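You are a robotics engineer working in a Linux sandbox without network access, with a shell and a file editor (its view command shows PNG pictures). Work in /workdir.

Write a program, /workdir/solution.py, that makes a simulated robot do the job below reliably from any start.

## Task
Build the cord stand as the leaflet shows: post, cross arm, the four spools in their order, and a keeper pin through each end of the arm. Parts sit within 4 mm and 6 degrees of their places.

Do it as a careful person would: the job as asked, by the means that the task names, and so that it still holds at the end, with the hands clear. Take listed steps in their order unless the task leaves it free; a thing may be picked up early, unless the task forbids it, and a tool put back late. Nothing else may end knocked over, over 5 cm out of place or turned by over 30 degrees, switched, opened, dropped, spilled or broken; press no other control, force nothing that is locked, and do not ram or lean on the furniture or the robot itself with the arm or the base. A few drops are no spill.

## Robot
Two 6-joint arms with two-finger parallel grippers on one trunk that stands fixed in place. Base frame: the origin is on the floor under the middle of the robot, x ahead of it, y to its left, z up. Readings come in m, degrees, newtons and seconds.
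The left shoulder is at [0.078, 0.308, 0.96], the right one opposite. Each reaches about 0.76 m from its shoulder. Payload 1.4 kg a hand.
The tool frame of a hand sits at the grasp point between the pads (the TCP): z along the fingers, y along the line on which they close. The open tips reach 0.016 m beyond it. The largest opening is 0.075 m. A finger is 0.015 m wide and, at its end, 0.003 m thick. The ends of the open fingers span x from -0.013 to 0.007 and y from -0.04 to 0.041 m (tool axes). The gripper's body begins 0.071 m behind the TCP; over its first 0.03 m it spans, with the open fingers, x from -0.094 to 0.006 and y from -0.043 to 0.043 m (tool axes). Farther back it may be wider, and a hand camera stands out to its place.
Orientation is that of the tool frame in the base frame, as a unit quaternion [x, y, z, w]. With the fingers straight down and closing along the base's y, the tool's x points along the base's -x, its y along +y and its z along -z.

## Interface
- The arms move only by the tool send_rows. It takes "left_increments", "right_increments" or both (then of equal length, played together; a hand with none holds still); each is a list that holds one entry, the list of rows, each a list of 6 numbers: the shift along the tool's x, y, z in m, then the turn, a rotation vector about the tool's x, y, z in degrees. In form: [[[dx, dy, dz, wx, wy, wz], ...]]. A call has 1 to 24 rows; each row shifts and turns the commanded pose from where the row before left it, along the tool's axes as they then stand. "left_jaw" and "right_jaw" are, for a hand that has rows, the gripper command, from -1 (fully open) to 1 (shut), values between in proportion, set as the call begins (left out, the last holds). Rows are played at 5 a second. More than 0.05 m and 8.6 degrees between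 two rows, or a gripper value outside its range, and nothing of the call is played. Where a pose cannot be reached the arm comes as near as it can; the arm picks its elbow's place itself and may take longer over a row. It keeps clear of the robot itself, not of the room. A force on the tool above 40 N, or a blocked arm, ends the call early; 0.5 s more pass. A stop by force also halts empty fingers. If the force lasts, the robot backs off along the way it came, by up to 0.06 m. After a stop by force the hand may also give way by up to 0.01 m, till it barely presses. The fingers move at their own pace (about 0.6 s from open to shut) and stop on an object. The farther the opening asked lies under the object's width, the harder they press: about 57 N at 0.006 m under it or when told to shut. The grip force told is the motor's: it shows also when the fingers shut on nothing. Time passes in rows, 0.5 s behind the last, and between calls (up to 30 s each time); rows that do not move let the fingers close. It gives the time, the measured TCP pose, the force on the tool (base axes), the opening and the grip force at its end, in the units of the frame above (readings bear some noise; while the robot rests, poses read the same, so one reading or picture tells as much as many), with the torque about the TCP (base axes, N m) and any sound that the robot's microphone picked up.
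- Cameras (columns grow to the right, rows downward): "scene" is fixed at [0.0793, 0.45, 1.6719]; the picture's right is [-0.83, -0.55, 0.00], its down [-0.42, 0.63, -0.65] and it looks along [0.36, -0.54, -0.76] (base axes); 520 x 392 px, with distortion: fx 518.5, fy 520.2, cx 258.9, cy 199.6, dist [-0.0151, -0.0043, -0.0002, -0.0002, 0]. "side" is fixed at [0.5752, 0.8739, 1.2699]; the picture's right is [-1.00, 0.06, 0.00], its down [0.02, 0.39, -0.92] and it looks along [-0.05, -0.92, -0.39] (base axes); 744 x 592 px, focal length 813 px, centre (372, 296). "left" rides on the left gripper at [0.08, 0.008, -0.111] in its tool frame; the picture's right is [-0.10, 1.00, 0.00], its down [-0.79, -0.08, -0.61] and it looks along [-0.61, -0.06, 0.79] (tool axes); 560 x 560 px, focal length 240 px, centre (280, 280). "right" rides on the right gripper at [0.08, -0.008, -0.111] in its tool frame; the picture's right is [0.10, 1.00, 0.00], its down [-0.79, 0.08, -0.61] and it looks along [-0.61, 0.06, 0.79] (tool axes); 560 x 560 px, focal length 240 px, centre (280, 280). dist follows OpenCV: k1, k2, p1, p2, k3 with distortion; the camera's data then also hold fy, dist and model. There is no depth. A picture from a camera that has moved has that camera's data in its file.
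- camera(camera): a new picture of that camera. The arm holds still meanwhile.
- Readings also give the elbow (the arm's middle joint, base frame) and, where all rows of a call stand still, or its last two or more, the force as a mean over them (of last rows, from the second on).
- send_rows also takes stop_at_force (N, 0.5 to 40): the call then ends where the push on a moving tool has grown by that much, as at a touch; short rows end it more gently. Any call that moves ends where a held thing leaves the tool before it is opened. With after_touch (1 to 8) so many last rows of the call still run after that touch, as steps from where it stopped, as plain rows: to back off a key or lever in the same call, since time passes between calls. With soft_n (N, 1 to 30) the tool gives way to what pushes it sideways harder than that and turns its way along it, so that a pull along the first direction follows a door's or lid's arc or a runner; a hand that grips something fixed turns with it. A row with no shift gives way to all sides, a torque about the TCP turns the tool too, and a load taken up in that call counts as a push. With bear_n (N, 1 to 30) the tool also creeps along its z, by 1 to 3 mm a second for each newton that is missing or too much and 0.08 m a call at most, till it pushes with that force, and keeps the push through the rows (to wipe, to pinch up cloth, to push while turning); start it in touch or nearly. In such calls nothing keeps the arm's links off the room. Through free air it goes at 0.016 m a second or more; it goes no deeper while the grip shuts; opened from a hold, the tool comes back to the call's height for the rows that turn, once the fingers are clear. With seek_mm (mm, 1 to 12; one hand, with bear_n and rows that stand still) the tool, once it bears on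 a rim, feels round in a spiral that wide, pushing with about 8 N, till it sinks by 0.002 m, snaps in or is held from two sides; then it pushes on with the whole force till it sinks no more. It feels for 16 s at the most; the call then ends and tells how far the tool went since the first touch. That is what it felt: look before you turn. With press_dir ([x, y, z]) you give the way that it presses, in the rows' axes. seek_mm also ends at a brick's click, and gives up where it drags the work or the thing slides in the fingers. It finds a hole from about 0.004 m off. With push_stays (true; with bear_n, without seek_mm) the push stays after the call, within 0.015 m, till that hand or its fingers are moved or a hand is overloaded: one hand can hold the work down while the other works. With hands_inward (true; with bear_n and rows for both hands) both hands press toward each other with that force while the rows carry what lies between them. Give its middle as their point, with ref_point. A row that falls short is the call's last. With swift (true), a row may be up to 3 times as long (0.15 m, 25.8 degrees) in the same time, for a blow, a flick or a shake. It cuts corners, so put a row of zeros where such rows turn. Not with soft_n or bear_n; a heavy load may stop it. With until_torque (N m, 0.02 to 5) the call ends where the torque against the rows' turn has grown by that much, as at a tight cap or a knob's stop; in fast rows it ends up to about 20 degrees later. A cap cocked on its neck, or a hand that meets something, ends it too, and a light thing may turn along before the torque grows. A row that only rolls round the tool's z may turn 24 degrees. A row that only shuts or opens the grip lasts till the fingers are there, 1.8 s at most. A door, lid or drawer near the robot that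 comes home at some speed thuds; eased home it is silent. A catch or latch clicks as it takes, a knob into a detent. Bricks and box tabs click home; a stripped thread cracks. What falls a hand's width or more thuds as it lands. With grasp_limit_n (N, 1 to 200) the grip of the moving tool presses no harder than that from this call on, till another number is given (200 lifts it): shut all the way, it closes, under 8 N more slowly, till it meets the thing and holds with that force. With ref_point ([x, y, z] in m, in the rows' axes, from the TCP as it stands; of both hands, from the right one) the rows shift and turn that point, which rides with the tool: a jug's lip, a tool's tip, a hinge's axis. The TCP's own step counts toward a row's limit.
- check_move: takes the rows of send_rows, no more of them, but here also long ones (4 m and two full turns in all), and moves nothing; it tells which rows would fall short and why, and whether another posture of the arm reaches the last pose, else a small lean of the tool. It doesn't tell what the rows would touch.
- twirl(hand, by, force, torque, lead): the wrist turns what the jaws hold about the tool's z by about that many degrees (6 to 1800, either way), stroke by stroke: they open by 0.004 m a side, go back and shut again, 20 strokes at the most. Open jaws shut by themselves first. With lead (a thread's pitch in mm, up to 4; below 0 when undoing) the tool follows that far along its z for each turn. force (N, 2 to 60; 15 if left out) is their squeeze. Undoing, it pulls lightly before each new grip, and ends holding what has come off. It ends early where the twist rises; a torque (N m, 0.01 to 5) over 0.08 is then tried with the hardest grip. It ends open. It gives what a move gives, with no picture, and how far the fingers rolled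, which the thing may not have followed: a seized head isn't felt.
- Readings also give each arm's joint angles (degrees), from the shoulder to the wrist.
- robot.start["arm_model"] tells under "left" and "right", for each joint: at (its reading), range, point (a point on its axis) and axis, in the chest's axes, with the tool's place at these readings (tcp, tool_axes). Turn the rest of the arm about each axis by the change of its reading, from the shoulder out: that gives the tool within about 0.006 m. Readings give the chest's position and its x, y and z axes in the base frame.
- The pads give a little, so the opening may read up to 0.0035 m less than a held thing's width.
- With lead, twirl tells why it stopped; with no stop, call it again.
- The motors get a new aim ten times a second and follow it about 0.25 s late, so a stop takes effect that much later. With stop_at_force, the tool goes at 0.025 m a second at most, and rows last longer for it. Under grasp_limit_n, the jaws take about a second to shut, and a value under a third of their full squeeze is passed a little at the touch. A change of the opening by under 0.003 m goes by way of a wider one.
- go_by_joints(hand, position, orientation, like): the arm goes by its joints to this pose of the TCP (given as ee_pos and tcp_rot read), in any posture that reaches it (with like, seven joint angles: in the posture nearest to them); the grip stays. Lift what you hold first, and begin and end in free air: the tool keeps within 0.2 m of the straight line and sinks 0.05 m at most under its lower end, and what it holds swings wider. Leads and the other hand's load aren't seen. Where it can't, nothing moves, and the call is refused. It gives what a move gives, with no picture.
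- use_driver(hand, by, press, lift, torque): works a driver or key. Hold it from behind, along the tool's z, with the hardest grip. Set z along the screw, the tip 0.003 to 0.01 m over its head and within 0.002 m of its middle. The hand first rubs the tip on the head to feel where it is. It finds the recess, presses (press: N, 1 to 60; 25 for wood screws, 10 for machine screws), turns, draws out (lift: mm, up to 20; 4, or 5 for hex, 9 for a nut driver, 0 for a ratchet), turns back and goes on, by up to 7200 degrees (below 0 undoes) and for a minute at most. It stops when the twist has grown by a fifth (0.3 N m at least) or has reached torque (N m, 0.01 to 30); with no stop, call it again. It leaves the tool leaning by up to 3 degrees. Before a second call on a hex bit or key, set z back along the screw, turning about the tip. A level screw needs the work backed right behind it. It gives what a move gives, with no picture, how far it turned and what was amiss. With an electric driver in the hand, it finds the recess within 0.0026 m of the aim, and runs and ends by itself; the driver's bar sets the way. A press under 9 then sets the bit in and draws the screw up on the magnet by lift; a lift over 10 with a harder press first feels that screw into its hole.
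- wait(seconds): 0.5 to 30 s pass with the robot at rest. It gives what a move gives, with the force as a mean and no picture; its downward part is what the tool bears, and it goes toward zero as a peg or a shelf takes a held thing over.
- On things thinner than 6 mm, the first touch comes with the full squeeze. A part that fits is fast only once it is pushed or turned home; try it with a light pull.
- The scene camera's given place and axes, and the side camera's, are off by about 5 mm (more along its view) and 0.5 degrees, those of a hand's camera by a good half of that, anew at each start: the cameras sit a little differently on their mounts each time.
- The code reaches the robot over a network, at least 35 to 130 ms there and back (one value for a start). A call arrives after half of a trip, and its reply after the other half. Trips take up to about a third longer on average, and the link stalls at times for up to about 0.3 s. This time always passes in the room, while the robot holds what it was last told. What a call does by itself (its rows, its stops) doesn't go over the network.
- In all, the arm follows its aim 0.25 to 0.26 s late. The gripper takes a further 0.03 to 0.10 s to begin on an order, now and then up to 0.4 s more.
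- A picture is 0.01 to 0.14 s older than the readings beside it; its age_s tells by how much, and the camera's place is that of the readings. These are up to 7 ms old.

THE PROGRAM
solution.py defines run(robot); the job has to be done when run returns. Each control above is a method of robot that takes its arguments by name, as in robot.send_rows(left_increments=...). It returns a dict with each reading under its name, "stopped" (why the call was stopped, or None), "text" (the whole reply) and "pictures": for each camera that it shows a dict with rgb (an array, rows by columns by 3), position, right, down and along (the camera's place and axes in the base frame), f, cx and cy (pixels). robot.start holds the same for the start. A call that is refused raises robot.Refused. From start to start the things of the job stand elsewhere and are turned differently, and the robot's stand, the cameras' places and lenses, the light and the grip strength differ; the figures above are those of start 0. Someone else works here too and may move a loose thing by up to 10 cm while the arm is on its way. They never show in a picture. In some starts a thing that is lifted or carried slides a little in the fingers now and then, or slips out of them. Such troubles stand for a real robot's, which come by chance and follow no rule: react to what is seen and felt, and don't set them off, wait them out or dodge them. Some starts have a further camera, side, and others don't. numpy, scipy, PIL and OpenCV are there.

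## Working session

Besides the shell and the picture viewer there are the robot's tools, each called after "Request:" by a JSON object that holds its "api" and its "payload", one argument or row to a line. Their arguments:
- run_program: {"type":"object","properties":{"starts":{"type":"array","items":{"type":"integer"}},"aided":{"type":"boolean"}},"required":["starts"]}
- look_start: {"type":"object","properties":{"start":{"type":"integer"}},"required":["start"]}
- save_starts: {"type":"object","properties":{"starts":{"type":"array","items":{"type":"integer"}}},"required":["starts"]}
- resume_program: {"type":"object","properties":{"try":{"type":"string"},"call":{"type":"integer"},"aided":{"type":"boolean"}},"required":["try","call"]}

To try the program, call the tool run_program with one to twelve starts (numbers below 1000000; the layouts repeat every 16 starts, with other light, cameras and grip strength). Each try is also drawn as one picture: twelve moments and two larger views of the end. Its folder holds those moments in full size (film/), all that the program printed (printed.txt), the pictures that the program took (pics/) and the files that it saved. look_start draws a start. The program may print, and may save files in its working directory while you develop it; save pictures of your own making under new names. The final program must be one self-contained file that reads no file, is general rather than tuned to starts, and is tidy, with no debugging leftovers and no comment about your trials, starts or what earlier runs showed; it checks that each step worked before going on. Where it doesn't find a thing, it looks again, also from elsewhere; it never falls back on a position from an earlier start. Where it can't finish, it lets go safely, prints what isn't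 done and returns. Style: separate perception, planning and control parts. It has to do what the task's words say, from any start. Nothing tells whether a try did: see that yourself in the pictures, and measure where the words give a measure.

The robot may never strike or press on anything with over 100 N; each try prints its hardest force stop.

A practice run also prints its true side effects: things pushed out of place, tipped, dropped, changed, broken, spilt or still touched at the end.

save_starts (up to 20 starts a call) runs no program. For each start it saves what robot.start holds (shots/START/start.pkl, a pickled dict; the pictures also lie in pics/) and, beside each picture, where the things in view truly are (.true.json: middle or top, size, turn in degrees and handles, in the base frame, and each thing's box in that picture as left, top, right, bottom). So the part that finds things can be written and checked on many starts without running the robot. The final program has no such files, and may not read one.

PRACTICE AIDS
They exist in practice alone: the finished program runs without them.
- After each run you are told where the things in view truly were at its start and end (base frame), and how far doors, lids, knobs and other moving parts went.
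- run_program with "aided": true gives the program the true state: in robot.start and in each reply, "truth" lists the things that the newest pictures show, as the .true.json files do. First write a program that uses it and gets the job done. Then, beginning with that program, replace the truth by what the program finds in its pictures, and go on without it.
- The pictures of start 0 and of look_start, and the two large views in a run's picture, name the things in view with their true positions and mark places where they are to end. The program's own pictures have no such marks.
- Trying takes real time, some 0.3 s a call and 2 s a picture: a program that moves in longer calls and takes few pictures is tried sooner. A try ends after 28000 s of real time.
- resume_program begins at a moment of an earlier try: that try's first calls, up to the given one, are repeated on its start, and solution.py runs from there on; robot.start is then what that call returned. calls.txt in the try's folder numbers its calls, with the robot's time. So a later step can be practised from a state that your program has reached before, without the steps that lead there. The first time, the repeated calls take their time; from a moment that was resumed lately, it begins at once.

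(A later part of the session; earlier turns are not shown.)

View /workdir/v/a.png

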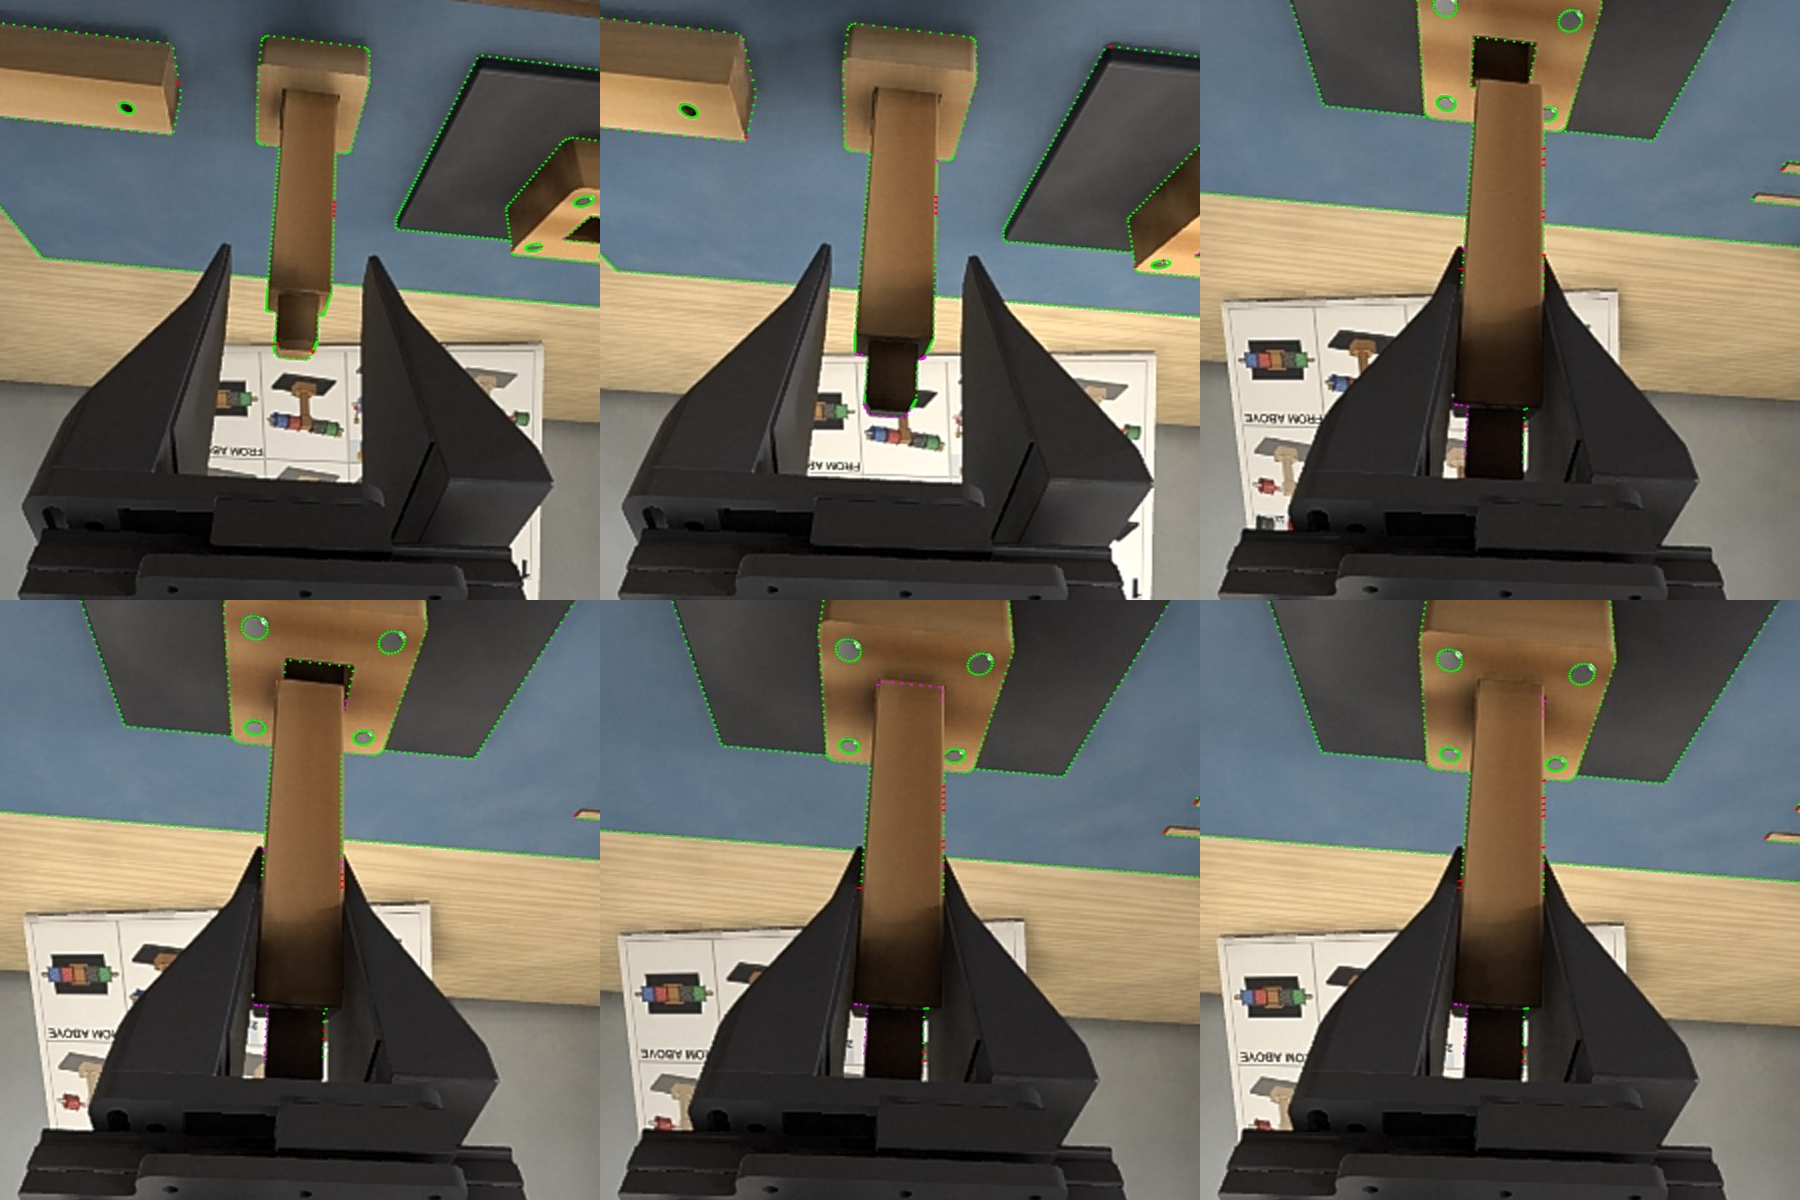

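```bash
cd /workdir; ls; wc -l src/*.py dev/*.py; cat dev/build.py; cat dev/tail.py
```

```text
dev
pics
runs
shots
solution.py
src
start0
v
   209 src/a_math.py
   272 src/b_shapes.py
    41 src/c_colour.py
   255 src/d_fit.py
   239 src/e_world.py
   341 src/f_eyes.py
   427 src/g_plan.py
   102 src/h_arm.py
   232 src/i_job.py
    14 dev/an1.py
    20 dev/an10.py
    21 dev/an2.py
    15 dev/an3.py
    32 dev/an4.py
    17 dev/an5.py
    27 dev/an6.py
    30 dev/an7.py
    15 dev/an8.py
    18 dev/an9.py
    82 dev/base0.py
     6 dev/build.py
    41 dev/cal1.py
    88 dev/cal2.py
    16 dev/cal3.py
     7 dev/colour0.py
    10 dev/crop.py
    15 dev/draw.py
    43 dev/fing.py
   573 dev/lib.py
    53 dev/models_cal.py
    14 dev/mont.py
    88 dev/p0_math.py
   100 dev/p1_kin.py
    99 dev/p2_shapes.py
   226 dev/p4_fit.py
  2118 dev/sol.py
    13 dev/t_col.py
    12 dev/t_col2.py
    34 dev/t_label.py
    28 dev/t_plan.py
    28 dev/t_start.py
    75 dev/tail.py
    37 dev/x_fric.py
    60 dev/x_rig.py
  6193 total
import glob,sys,os
ROOT=os.path.dirname(os.path.dirname(os.path.abspath(__file__)))
def source(upto='z'): return ''.join(open(f).read() for f in sorted(glob.glob(ROOT+'/src/*.py')) if os.path.basename(f)[0]<=upto)
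if __name__=='__main__':
    s=source(); open(ROOT+'/dev/sol.py','w').write(s)
    open(ROOT+'/solution.py','w').write(s+''.join('\n\n'+open(f).read() for f in sys.argv[1:]))
import time as _time, pickle as _pickle, os as _os, traceback as _tb
np.set_printoptions(precision=1, suppress=True, linewidth=200)
_S = dict(n=0, t0=_time.process_time(), clock=0, calls=0, sets=[], log=None, out=None)
def note(*w): print(f"[{_S['calls']:3d} {_S['clock']:5.0f}s p{_S['n']:02d}]", *[round(float(x), 2) if isinstance(x, (float, np.floating)) else x for x in w], flush=True, file=_S['out'])
class _Rec:
    def __init__(s, r): s.r, s.start, s.Refused = r, r.start, r.Refused; _S['log'] = open('log.pkl', 'wb'); s._dump('start', {}, r.start)
    def _dump(s, name, kw, rep):
        d = dict(rep); d['pictures'] = {k: dict(v, rgb=cv2.imencode('.png', v['rgb'])[1]) for k, v in rep.get('pictures', {}).items()}
        _pickle.dump((name, kw, d), _S['log']); _S['log'].flush()
    def __getattr__(s, name):
        def f(**kw):
            try: rep = getattr(s.r, name)(**kw)
            except s.Refused as e: note('REFUSED', name, e); raise
            _S['calls'] += 1; _S['clock'] = rep.get('clock', _S['clock']); s._dump(name, kw, rep)
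            if name == 'camera': _flush(); _S['n'] += 1
            else:
                odd = [l for l in rep['text'].splitlines() if not l.startswith(('left_', 'right_', 'clock', 'chest', 'stops so far', 'stopped in')) and 'joints allow' not in l]
                if rep['stopped'] or odd: note('text', rep['stopped'], ' | '.join(odd)[:300])
            return rep
        return f
def _draw(view, sets, scale=2):
    im = cv2.resize(np.uint8(np.clip(view.rgb, 0, 255))[..., ::-1], None, fx=scale, fy=scale, interpolation=cv2.INTER_CUBIC).copy()
    for e, p, r in sets:
        for a, b, t, x in zip(p, e.found, e.trust, r):
            a = np.int32(((np.clip(a, -999, 2000) + .5) * scale - .5) * 16); b = np.int32(((b + .5) * scale - .5) * 16)
            col = (0, 255, 0) if t > .2 and abs(x) < 1 else (0, 0, 255) if t > .2 else (255, 0, 255)
            if t > .2 and abs(x) >= 1: cv2.line(im, a, b, col, 1, cv2.LINE_AA, 4)
            cv2.circle(im, a, 10, col, -1, cv2.LINE_AA, 4)
    return im
def _flush():
    if _S['sets']:
        last = {}
        for e, p, r in _S['sets']: last[id(e.view), id(e.thing.shape), id(e.thing)] = (e, p, r)
        view = _S['view']; _os.makedirs('ov', exist_ok=True)
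        cv2.imwrite(f"ov/{_S['n']:03d}.jpg", _draw(view, [v for v in last.values() if v[0].view is view]), [1, 88])
    _S['sets'] = []
_fit = fit
def fit(views, things, scene, free, *a, **k):
    sets, covs = _fit(views, things, scene, free, *a, **k)
    if isinstance(things[0], Part) or things[0].parent is None and len(things) > 1 or len(things) > 1:
        _S['sets'] += [(e, e.view.project(apply(e.thing.world(), e.points))[0], e.residuals()) for e in sets]
    _S['last'] = support(sets, *things)
    return sets, covs
_take = Eyes._take
def _take2(s, name): v = _take(s, name); _S['view'] = v; return v
Eyes._take = _take2
_look = Eyes.look
def _look2(s, name):
    b = s.bodies.get(name); T = b and b.tool.T; v = _look(s, name)
    note('look', name, v is not None, np.round(_S['last'][0], 2), int(_S['last'][1]), b and gap(T, b.tool.T) / POSE_UNITS); return v
Eyes.look = _look2
_measure = Eyes.measure
def _measure2(s, views, part):
    T = part.T; r = _measure(s, views, part); x = gap(T @ pose(p=part.shape.centre), part.T @ pose(p=part.shape.centre)) / POSE_UNITS
    if r is not None and (part.state != 'loose' or not r or norm(x[:3]) > 1.5 or norm(x[3:]) > 3): note('   measure', part.name, part.state, r, np.round(_S['last'][0], 2), int(_S['last'][1]), x)
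    return r
Eyes.measure = _measure2
_find = Finder.find
def _find2(s, part, near=None):
    r = _find(s, part, near); note('find', part.name, r, r and apply(inv(s.world.board.T), part.centre()) / MM); return r
Finder.find = _find2
_reach = Arm.reach
def _reach2(s, T, within, point=ORIGIN, *a, **k):
    n = _S['calls']; _reach(s, T, within, point, *a, **k)
    note('   reach', _S['calls'] - n, 'calls, miss', (apply(s.body.tool.T, point) - apply(T, point)) / MM, gap(s.body.tool.T, T)[3:] / DEG)
Arm.reach = _reach2
_jaws = Arm.jaws
def _jaws2(s, *a, **k): _jaws(s, *a, **k); note('   jaws', s.body.side, a, round(s.body.opening / MM, 1))
Arm.jaws = _jaws2
_run = run
def run(robot):
    _S['out'] = open('notes.txt', 'w')
    try: _run(_Rec(robot))
    except Exception: print(_tb.format_exc())
    _flush(); note('END cpu', _time.process_time() - _S['t0'])
```

```bash
cd /workdir; cat src/a_math.py src/b_shapes.py
```

```text
"""Builds the cord stand: post, cross arm, four spools and two keeper pins.

The file has four parts. Geometry holds the arms' kinematics and the parts' shapes. Perception
fits those shapes to pictures and learns from each picture where the hand truly is. Planning
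chooses grasps, resting places and paths. Control drives the soft joints and runs the steps.
"""

import itertools

import cv2
import numpy as np
from scipy.linalg import block_diag
from scipy.spatial import ConvexHull
from scipy.spatial.transform import Rotation

MM = 1e-3
DEG = np.pi / 180
EX, EY, EZ = np.eye(3)
ORIGIN = np.zeros(3)
POSE_UNITS = np.repeat([MM, DEG], 3)
SIDES = {"left": 1, "right": -1}


class Trouble(Exception):
    """A step did not work; it may be tried again after a new look."""


# ============================================================================
# GEOMETRY
# ============================================================================
# Poses are 4 x 4 matrices. Most helpers also take stacks of them.

def unit(v):
    v = np.asarray(v, float)
    return v / (np.linalg.norm(v, axis=-1, keepdims=True) + 1e-12)


def norm(v):
    return np.linalg.norm(v, axis=-1)


def rot(vector):
    """Rotation matrix of a rotation vector."""
    return Rotation.from_rotvec(vector).as_matrix()


def spin(axis, angle):
    """Rotation matrix about the coordinate axis 0, 1 or 2."""
    angle = np.asarray(angle, float)
    i, j = (axis + 1) % 3, (axis + 2) % 3
    R = np.zeros(angle.shape + (3, 3))
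    R[..., axis, axis] = 1
    R[..., i, i] = R[..., j, j] = np.cos(angle)
    R[..., j, i] = np.sin(angle)
    R[..., i, j] = -R[..., j, i]
    return R


def pose(R=np.eye(3), p=ORIGIN):
    R, p = np.asarray(R, float), np.asarray(p, float)
    T = np.zeros(np.broadcast_shapes(R.shape[:-2], p.shape[:-1]) + (4, 4))
    T[..., :3, :3], T[..., :3, 3], T[..., 3, 3] = R, p, 1
    return T


def shift(x=0.0, y=0.0, z=0.0):
    return pose(p=(x, y, z))


def turn(axis, degrees):
    return pose(spin(axis, np.asarray(degrees) * DEG))


def inv(T):
    R = np.swapaxes(T[..., :3, :3], -1, -2)
    return pose(R, -(R @ T[..., :3, 3:])[..., 0])


def apply(T, points):
    """One point or a list of points, carried by a pose."""
    points = np.asarray(points, float)
    if points.ndim == 1:
        return T[..., :3, :3] @ points + T[..., :3, 3]
    return points @ np.swapaxes(T[..., :3, :3], -1, -2) + T[..., None, :3, 3]


def moved(T, offset):
    """The pose T carried along an offset that is given in the outer frame."""
    return pose(T[..., :3, :3], T[..., :3, 3] + offset)


def nudge(T, x):
    """The pose T shifted by x[:3] and turned by x[3:], both in its own axes."""
    return T @ pose(rot(x[..., 3:]), x[..., :3])


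def gap(A, B):
    """The x with nudge(A, x) == B."""
    D = inv(A) @ B
    return np.concatenate([D[..., :3, 3], Rotation.from_matrix(D[..., :3, :3]).as_rotvec()], -1)


def line(A, B, step=8 * MM):
    """Poses from A to B, both included, at most a step or three degrees apart."""
    x = gap(A, B)
    count = int(max(norm(x[:3]) / step, norm(x[3:]) / (3 * DEG))) + 2
    return nudge(A, np.linspace(0, 1, count)[:, None] * x)


def spread(*sigmas):
    """Covariance of a pose from three sigmas in mm and three in degrees, in its own axes."""
    return np.diag((np.array(sigmas, float) * POSE_UNITS) ** 2)


def adjoint(T):
    """Takes a small motion of the frame T, given in its own axes, into the outer frame's."""
    R = T[:3, :3]
    return np.block([[R, np.cross(T[:3, 3], R.T).T], [np.zeros((3, 3)), R]])


# ----------------------------------------------------------------------------
# Arm kinematics
# ----------------------------------------------------------------------------

REAL_JOINTS = [0, 1, 3, 4, 5, 6]


class Chain:
    """One arm: a swivel, three parallel pitch joints, a wrist yaw and a roll."""

    def __init__(self, start, side):
        model = start["arm_model"][side]
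        chest = np.array(start["chest position"], float)
        at = np.array(model["at"])[REAL_JOINTS] * DEG
        point = np.array(model["point"])[REAL_JOINTS] + chest
        axis = np.array(model["axis"])[REAL_JOINTS]
        self.limits = np.array(model["range"])[REAL_JOINTS] * DEG
        self.base = np.r_[point[0, :2], point[1, 2]]
        self.sign = np.ones(6)
        self.sign[0] = np.sign(axis[0, 2])
        plane = spin(2, self.sign[0] * at[0])
        local = (point - self.base) @ plane
        self.shoulder = local[1, 0]
        self.upper = norm(local[2] - local[1])
        fore = local[3] - local[2]
        self.fore = norm(fore)
        self.elbow_offset = np.arctan2(fore[0], fore[2]) - at[1] - at[2]
        link = plane @ spin(1, at[1:4].sum())
        self.wrist = (point[4] - point[3]) @ link[:, 2]
        self.sign[4] = np.sign(axis[4] @ link[:, 0])
        tool = np.array(model["tool_axes"]).T
        self.sign[5] = np.sign(axis[5] @ tool[:, 2])
        self.tcp = (np.array(model["tcp"]) + chest - point[3] - self.wrist * link[:, 2]) @ tool

    def frames(self, q):
        """Poses of the upper arm, the forearm, the wrist link and the tool; z runs along each."""
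        swivel = spin(2, self.sign[0] * q[..., 0])
        upper = pose(swivel @ spin(1, q[..., 1]), self.base + self.shoulder * swivel[..., 0])
        fore = upper @ pose(spin(1, q[..., 2] + self.elbow_offset), self.upper * EZ)
        wrist = fore @ pose(spin(1, q[..., 3] - self.elbow_offset), self.fore * EZ)
        hand = spin(0, self.sign[4] * (q[..., 4] - np.pi / 2)) @ spin(2, self.sign[5] * q[..., 5])
        return upper, fore, wrist, wrist @ pose(hand, self.wrist * EZ + hand @ self.tcp)

    def fk(self, q):
        return self.frames(q)[3]

    def jacobian(self, q, point=ORIGIN):
        """Per joint: the shift of a point, given in the tool frame, and the tool's turn (base axes)."""
        upper, fore, wrist, tool = self.frames(q)
        centre = apply(wrist, self.wrist * EZ)
        pivots = np.array([self.base, upper[:3, 3], fore[:3, 3], wrist[:3, 3], centre, centre])
        axes = np.array([EZ, upper[:3, 1], upper[:3, 1], upper[:3, 1], wrist[:3, 0], tool[:3, 2]])
        axes *= self.sign[:, None]
        return np.vstack([np.cross(axes, apply(tool, point) - pivots).T, axes.T])

    def ik(self, T):
        """Elbow-up joint angles for a tool pose, limits not checked; NaN beyond reach."""
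        R = T[..., :3, :3]
        centre = T[..., :3, 3] - R @ self.tcp - self.base
        swivel = np.arctan2(centre[..., 1], centre[..., 0])
        R = spin(2, -swivel) @ R
        pitch = np.arctan2(R[..., 0, 2], R[..., 2, 2]) % (2 * np.pi)
        dx = norm(centre[..., :2]) - self.shoulder - self.wrist * np.sin(pitch)
        dz = centre[..., 2] - self.wrist * np.cos(pitch)
        c = (dx * dx + dz * dz - self.upper ** 2 - self.fore ** 2) / (2 * self.upper * self.fore)
        bend = np.arccos(np.where(np.abs(c) < 1, c, np.nan))
        lean = np.arctan2(dx, dz) - np.arctan2(self.fore * np.sin(bend), self.upper + self.fore * c)
        elbow = bend - self.elbow_offset
        yaw = -np.arcsin(np.clip(R[..., 1, 2], -1, 1))
        rest = spin(0, -yaw) @ spin(1, -pitch) @ R
        return np.stack([self.sign[0] * swivel, lean, elbow, pitch - lean - elbow,
                         np.pi / 2 + self.sign[4] * yaw,
                         self.sign[5] * np.arctan2(rest[..., 1, 0], rest[..., 0, 0])], -1)

    def margin(self, q):
        """Angle left to the nearest joint limit, stretched elbow or wrist singularity."""
        left = np.minimum(q - self.limits[:, 0], self.limits[:, 1] - q).min(-1)
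        left = np.minimum(left, (q[..., 2] + self.elbow_offset - 15 * DEG) / 2)
        return np.nan_to_num(np.minimum(left, 72 * DEG - np.abs(q[..., 4] - np.pi / 2)), nan=-1.0)

    def weight_torque(self, q):
        """Torque of the arm's own weight about each joint, for links of about a kilogram."""
        upper, fore, wrist, tool = self.frames(q)
        hand = self.jacobian(q, -0.6 * self.tcp)[2] * -1.0
        out = spin(2, self.sign[0] * q[0])[:, 0]
        reach = np.array([upper[:3, 3], fore[:3, 3], wrist[:3, 3]]) @ out
        hand[1] += (reach[1] - reach[0]) / 2 + (reach[1] + reach[2]) / 2 - reach[0]
        hand[2] += (reach[2] - reach[1]) / 2
        return 9.81 * hand


# ----------------------------------------------------------------------------
# Shapes: what things look like and what room they take
# ----------------------------------------------------------------------------

(ANY, TABLE, BOARD, WOOD, PLATE, STEEL, HOLE, YELLOW, HAND,
 RED, BLACK, BLUE, GREEN, RED_CORD, BLACK_CORD, BLUE_CORD, GREEN_CORD) = range(17)
CORD = RED_CORD - RED


class Solid:
    """A convex solid, normals . x <= offsets, of one material."""

    def __init__(self, corners, stuff):
        self.hull = ConvexHull(corners)
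        planes = np.unique(self.hull.equations.round(7), axis=0)
        self.normals, self.offsets = planes[:, :3], -planes[:, 3]
        self.low, self.high = corners.min(0), corners.max(0)
        self.centre = (self.low + self.high) / 2
        self.radius = norm(corners - self.centre).max()
        self.stuff = stuff

    def entry(self, origin, rays):
        """How far each unit ray from the origin runs before it enters; inf for a miss."""
        rate = rays @ self.normals.T
        rate[np.abs(rate) < 1e-9] = 1e-9
        t = (self.offsets - self.normals @ origin) / rate
        near = np.where(rate < 0, t, -np.inf).max(1)
        far = np.where(rate < 0, np.inf, t).min(1)
        return np.where((near < far) & (near > 0), near, np.inf)

    def distance(self, points):
        """A lower bound of the distance to each point, negative inside."""
        return (points @ self.normals.T - self.offsets).max(1)

    def scatter(self, area_each, random):
        """Points strewn evenly over the surface, and their normals."""
        triangles = self.hull.points[self.hull.simplices]
        areas = np.cumsum(norm(np.cross(triangles[:, 1] - triangles[:, 0], triangles[:, 2] - triangles[:, 0]))) / 2
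        face = np.searchsorted(areas, np.arange(area_each / 2, areas[-1], area_each))
        shares = random.dirichlet(np.ones(3), len(face))
        return np.einsum("ij,ijk->ik", shares, triangles[face]), self.hull.equations[face, :3]


def outline(hx, hy, r=0.0):
    """Corners of a rounded rectangle, counter-clockwise."""
    n = 12 if r >= min(hx, hy) - 1e-9 else (4 if r > 0 else 0)
    corners = np.array([(sx * (hx - r) + r * np.cos(a), sy * (hy - r) + r * np.sin(a))
                        for k, (sx, sy) in enumerate(((1, 1), (-1, 1), (-1, -1), (1, -1)))
                        for a in (k + np.linspace(0, 1, n + 1)) * np.pi / 2])
    return corners[norm(corners - np.roll(corners, 1, 0)) > 1e-9]


def at_height(ring, z):
    return np.c_[ring, np.full(len(ring), z)]


class Shape:
    """The solids of one rigid thing, with samples of its edges and its skin. Builders take mm."""

    def __init__(self, spacing):
        self.spacing = spacing
        self.solids = []
        self._edges = []

    def _edge(self, a, b, face1, face2, out, stuff, kind):
        n = max(1, round(norm(b - a) / self.spacing))
        for t in (np.arange(n) + 0.5) / n:
            self._edges.append(np.r_[(a + t * (b - a)) * MM, unit(b - a), face1, face2, out,
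                                     norm(b - a) / n * MM, stuff, kind])

    def loft(self, low, high, stuff, rims=(0, 1), sharp_top=False, edges=True):
        """The solid between two rings. A sharp top rim shows even where both its faces do."""
        every = 3 if len(low) >= 48 else 1
        self.solids.append(Solid(np.vstack([low[::every], high[::every]]) * MM, stuff))
        if not edges:
            return
        up = unit(np.cross(low[1] - low[0], low[2] - low[1]))
        sides = unit(np.cross(np.roll(low, -1, 0) - low, high - low))
        for i, side in enumerate(sides):
            j = (i + 1) % len(low)
            if 0 in rims:
                self._edge(low[i], low[j], side, -up, side - up, stuff, 0)
            if 1 in rims:
                self._edge(high[i], high[j], side, up, side + up, stuff, sharp_top)
            if not sharp_top:
                self._edge(low[i], high[i], sides[i - 1], side, sides[i - 1] + side, stuff, 0)

    def prism(self, centre, hx, hy, z0, z1, stuff, r=0.0, taper=1.0, axes=np.eye(3), **more):
        ring = outline(hx, hy, r)
        self.loft(at_height(ring, z0) @ axes.T + centre, at_height(ring * taper, z1) @ axes.T + centre,
                  stuff, **more)

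    def cylinder(self, centre, radius, z0, z1, stuff, **more):
        self.prism(centre, radius, radius, z0, z1, stuff, r=radius, **more)

    def mark(self, points, normals, stuff):
        """A closed outline on a surface, such as the mouth of a hole."""
        normals = np.broadcast_to(normals, points.shape)
        for normal, a, b in zip(normals, points, np.roll(points, -1, 0)):
            self._edge(a, b, normal, normal, unit((a + b) / 2 - points.mean(0)), stuff, 2)

    def flat_mark(self, centre, half, r, normal, stuff):
        self.mark(at_height(outline(half, half, r)[::2 if r else 1], 0) + centre, normal, stuff)

    def done(self, grain=None):
        """Finish the shape; with a grain (mm), also sample its skin that finely."""
        s = np.array(self._edges).reshape(-1, 18)
        self.points, self.tangents, self.face1, self.face2, self.out = (s[:, i:i + 3] for i in range(0, 15, 3))
        self.lengths, self.stuff = s[:, 15], s[:, 16].astype(int)
        self.sharp, self.marked = s[:, 17] > 0, s[:, 17] > 1
        self.corners = np.vstack([solid.hull.points for solid in self.solids])
        self.low, self.high = self.corners.min(0), self.corners.max(0)
        self.centre = (self.low + self.high) / 2
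        self.radius = norm(self.corners - self.centre).max()
        if grain:
            self._sample_skin(grain * MM)
        return self

    def _sample_skin(self, grain):
        random, area_each, rows = np.random.default_rng(0), grain ** 2 / 16, []
        for solid in self.solids:
            points, normals = solid.scatter(area_each, random)
            bare = self.distance(points + 0.2 * MM * normals) > 0
            rows.append(np.c_[points, normals, np.full(len(points), solid.stuff)][bare])
        rows = np.vstack(rows)
        cells = np.c_[np.floor(rows[:, :3] / grain), np.round(rows[:, 3:])]
        _, first, cell, count = np.unique(cells, axis=0, return_index=True, return_inverse=True, return_counts=True)
        mean = np.stack([np.bincount(cell.ravel(), column) for column in rows.T], 1) / count[:, None]
        self.skin, self.skin_normals = mean[:, :3], unit(mean[:, 3:6])
        self.skin_stuff, self.skin_area = rows[first, 6].astype(int), count * area_each
        extra = np.vstack([self.points, self.skin])
        thinned = np.unique(np.floor(extra / grain), axis=0, return_index=True)[1]
        self.probes = np.vstack([np.unique(self.corners.round(6), axis=0), extra[thinned]])

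    def distance(self, points, limit=0.05, floor_ease=1.0):
        """A lower bound of each point's distance, up to a limit. Floors count so many times as far."""
        least = np.full(len(points), limit)
        near = np.flatnonzero(((points > self.low - limit) & (points < self.high + limit)).all(1))
        points = points[near]
        for solid in self.solids if len(near) else ():
            boxed = norm(np.maximum(np.maximum(solid.low - points, points - solid.high), 0))
            some = np.flatnonzero(boxed < least[near])
            if len(some):
                exact = solid.distance(points[some])
                exact = np.where(boxed[some] > 0, np.maximum(exact, boxed[some]), exact)
                exact *= floor_ease if solid.stuff in (TABLE, BOARD, PLATE) else 1
                least[near[some]] = np.minimum(least[near[some]], exact)
        return least


ALONG_X = np.column_stack([EY, EZ, EX])
AGAINST_X = np.column_stack([EZ, EY, -EX])
AGAINST_Z = np.diag([1.0, -1.0, -1.0])

# Measures of the kit in mm. The board's frame lies on its top, the foot's under its plate.
BOARD_HALF, BOARD_THICK = (120, 340), 9
FOOT_ON_BOARD, HOLDER_ON_BOARD = (-40, 0, 0), (-75, -150, 0)
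PLATE_TOP, FOOT_TOP = 8, 36
POST_HALF, POST_SHOULDER, POST_TOP = 11, 104, 124
HUB_HALF, HUB_TOP, ROD_HEIGHT, ROD_RADIUS, ROD_END, PIN_HOLE = 17, 38, 27.5, 6, 124, 111
SPOOL_HALF, FLANGE_RADIUS, CORD_RADIUS = 20, 24, 22
HEAD_HALF, HEAD_RADIUS, PIN_TIP = 7.5, 6.4, 30.5


def table_shape():
    shape = Shape(10)
    shape.prism(np.array([150, 0, 0]), 500, 900, -40, -BOARD_THICK, TABLE, edges=False)
    return shape.done()


def board_shape():
    """The work board with its cradle strips, its pin block and the post's holder."""
    shape = Shape(4)
    shape.prism(ORIGIN, *BOARD_HALF, -BOARD_THICK, 0, BOARD, rims=(1,), sharp_top=True)
    for x, y, side in itertools.product((-60.1, 50.2), (190.3, 275.3), (-14.55, 14.55)):
        shape.prism(np.array([x + side, y, 0]), 2.85, 21.9, 0, 3, WOOD)
    shape.prism(np.array([-75.1, -252.7, 0]), 13, 44.5, 0, 24, WOOD)
    for y in (-225.2, -280.2):
        shape.flat_mark([-75.1, y, 24], 2.9, 2.9, EZ, HOLE)
    shape.prism(np.array(HOLDER_ON_BOARD), 22, 22, 0, 16, WOOD, r=3)
    return shape.done()


def foot_shape():
    shape = Shape(3)
    shape.prism(ORIGIN, 59.7, 84.6, 0, PLATE_TOP - 0.4, PLATE)
    shape.prism(ORIGIN, 30, 30, PLATE_TOP - 0.4, FOOT_TOP + 0.3, WOOD, r=3.7)
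    shape.flat_mark([0, 0, FOOT_TOP + 0.3], 11.15, 0, EZ, HOLE)
    for x, y in itertools.product((-21.05, 21.05), repeat=2):
        shape.flat_mark([x, y, FOOT_TOP], 3.9, 3.9, EZ, STEEL)
    return shape.done(10)


def post_shape():
    """The frame lies in the middle of the lower end."""
    shape = Shape(2)
    shape.prism(ORIGIN, POST_HALF, POST_HALF, 0, POST_SHOULDER + 0.3, WOOD, r=1.2)
    shape.prism(ORIGIN, 7, 7, POST_SHOULDER + 0.3, POST_TOP - 3, WOOD)
    shape.prism(ORIGIN, 7, 7, POST_TOP - 3, POST_TOP, WOOD, taper=0.76)
    return shape.done(7)


def arm_shape():
    """The frame lies in the mouth of the hub's socket, with x along the rod."""
    shape = Shape(2)
    shape.prism(ORIGIN, HUB_HALF - 0.2, HUB_HALF - 0.3, 0, HUB_TOP + 0.5, WOOD)
    shape.flat_mark(ORIGIN, 7.3, 0, -EZ, HOLE)
    centre = ROD_HEIGHT * EZ
    around = np.arange(16) * np.pi / 8
    x, y = 2.25 * np.cos(around), 2.25 * np.sin(around)
    z = np.sqrt(ROD_RADIUS ** 2 - y * y)
    for end, axes in ((1, ALONG_X), (-1, AGAINST_X)):
        shape.cylinder(centre, ROD_RADIUS, 0, ROD_END - 4.8, STEEL, axes=axes)
        shape.cylinder(centre, ROD_RADIUS, ROD_END - 4.8, ROD_END, STEEL, axes=axes, taper=0.59)
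        for up in (1, -1):
            shape.mark(np.c_[x + end * PIN_HOLE, y, up * z] + centre, unit(np.c_[0 * x, y, up * z]), HOLE)
    return shape.done(7)


def spool_shape(colour):
    """The frame lies in the middle, with z along the bore."""
    shape = Shape(2.5)
    shape.cylinder(ORIGIN, CORD_RADIUS, 3 - SPOOL_HALF, SPOOL_HALF - 3, colour + CORD)
    for end, axes in ((1, np.eye(3)), (-1, AGAINST_Z)):
        shape.cylinder(ORIGIN, FLANGE_RADIUS, SPOOL_HALF - 3, SPOOL_HALF, colour, axes=axes)
        shape.flat_mark([0, 0, end * SPOOL_HALF], 7.1, 7.1, end * EZ, HOLE)
    return shape.done(8)


def pin_shape():
    """The frame lies in the middle of the head, and the shaft runs along -z."""
    shape = Shape(1.5)
    shape.cylinder(ORIGIN, HEAD_RADIUS, 1 - HEAD_HALF, HEAD_HALF - 1, YELLOW)
    for axes in (np.eye(3), AGAINST_Z):
        shape.cylinder(ORIGIN, HEAD_RADIUS, HEAD_HALF - 1, HEAD_HALF, YELLOW, axes=axes, taper=0.84)
    shape.cylinder(ORIGIN, 1.85, HEAD_HALF, PIN_TIP - 3.8, STEEL, axes=AGAINST_Z)
    shape.cylinder(ORIGIN, 1.85, PIN_TIP - 3.8, PIN_TIP, STEEL, axes=AGAINST_Z, taper=0.42)
    return shape.done(3.5)


# Cross-sections of a finger in the tool frame: z, back x, front x, thickness.
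FINGER = ((-70, -62, 16.7, 15.7), (-53.5, -49.9, 9.5, 20.7), (-13.1, -26.3, 7.1, 6.7), (14.6, -6.3, 6.0, 2.6))


def finger_shape(side, sections=FINGER):
    """The frame is the tool's, shifted along y into the pad's face."""
    shape = Shape(2)
    rings = [np.array([(front, thick * (side > 0), z), (back, thick * (side > 0), z),
                       (back, -thick * (side < 0), z), (front, -thick * (side < 0), z)])
             for z, back, front, thick in sections]
    for k in range(len(rings) - 1):
        shape.loft(rings[k], rings[k + 1], HAND, rims=(1,) * (k == len(rings) - 2))
    return shape.done(7)


def block_shape(*boxes):
    """A piece of the robot, made of boxes (x from, to, half y, z from, to)."""
    shape = Shape(10)
    for x0, x1, hy, z0, z1 in boxes:
        shape.prism((x0 + x1) / 2 * EX, (x1 - x0) / 2, hy, z0, z1, HAND, edges=False)
    return shape.done(22)


FINGER_SHAPES = {side: finger_shape(side) for side in (1, -1)}
PALM = block_shape((-94, 16, 48, -101, -67), (-78, -10, 34, -200, -101))
CAMERA = block_shape((-10, 70, 8, -135, -112), (66, 96, 20, -128, -98))
LINKS = (block_shape((-40, 40, 45, -40, 300)), block_shape((-50, 50, 40, -30, 285)),
         block_shape((-70, 40, 40, -30, 105)))
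MOUNTS = {"left": pose(rot(np.array([-28.42, -31.32, 91.75]) * DEG), (0.080, 0.008, -0.1117)),
          "right": pose(rot(np.array([-30.6, -27.7, 81.1]) * DEG), (0.080, -0.008, -0.1117))}
```

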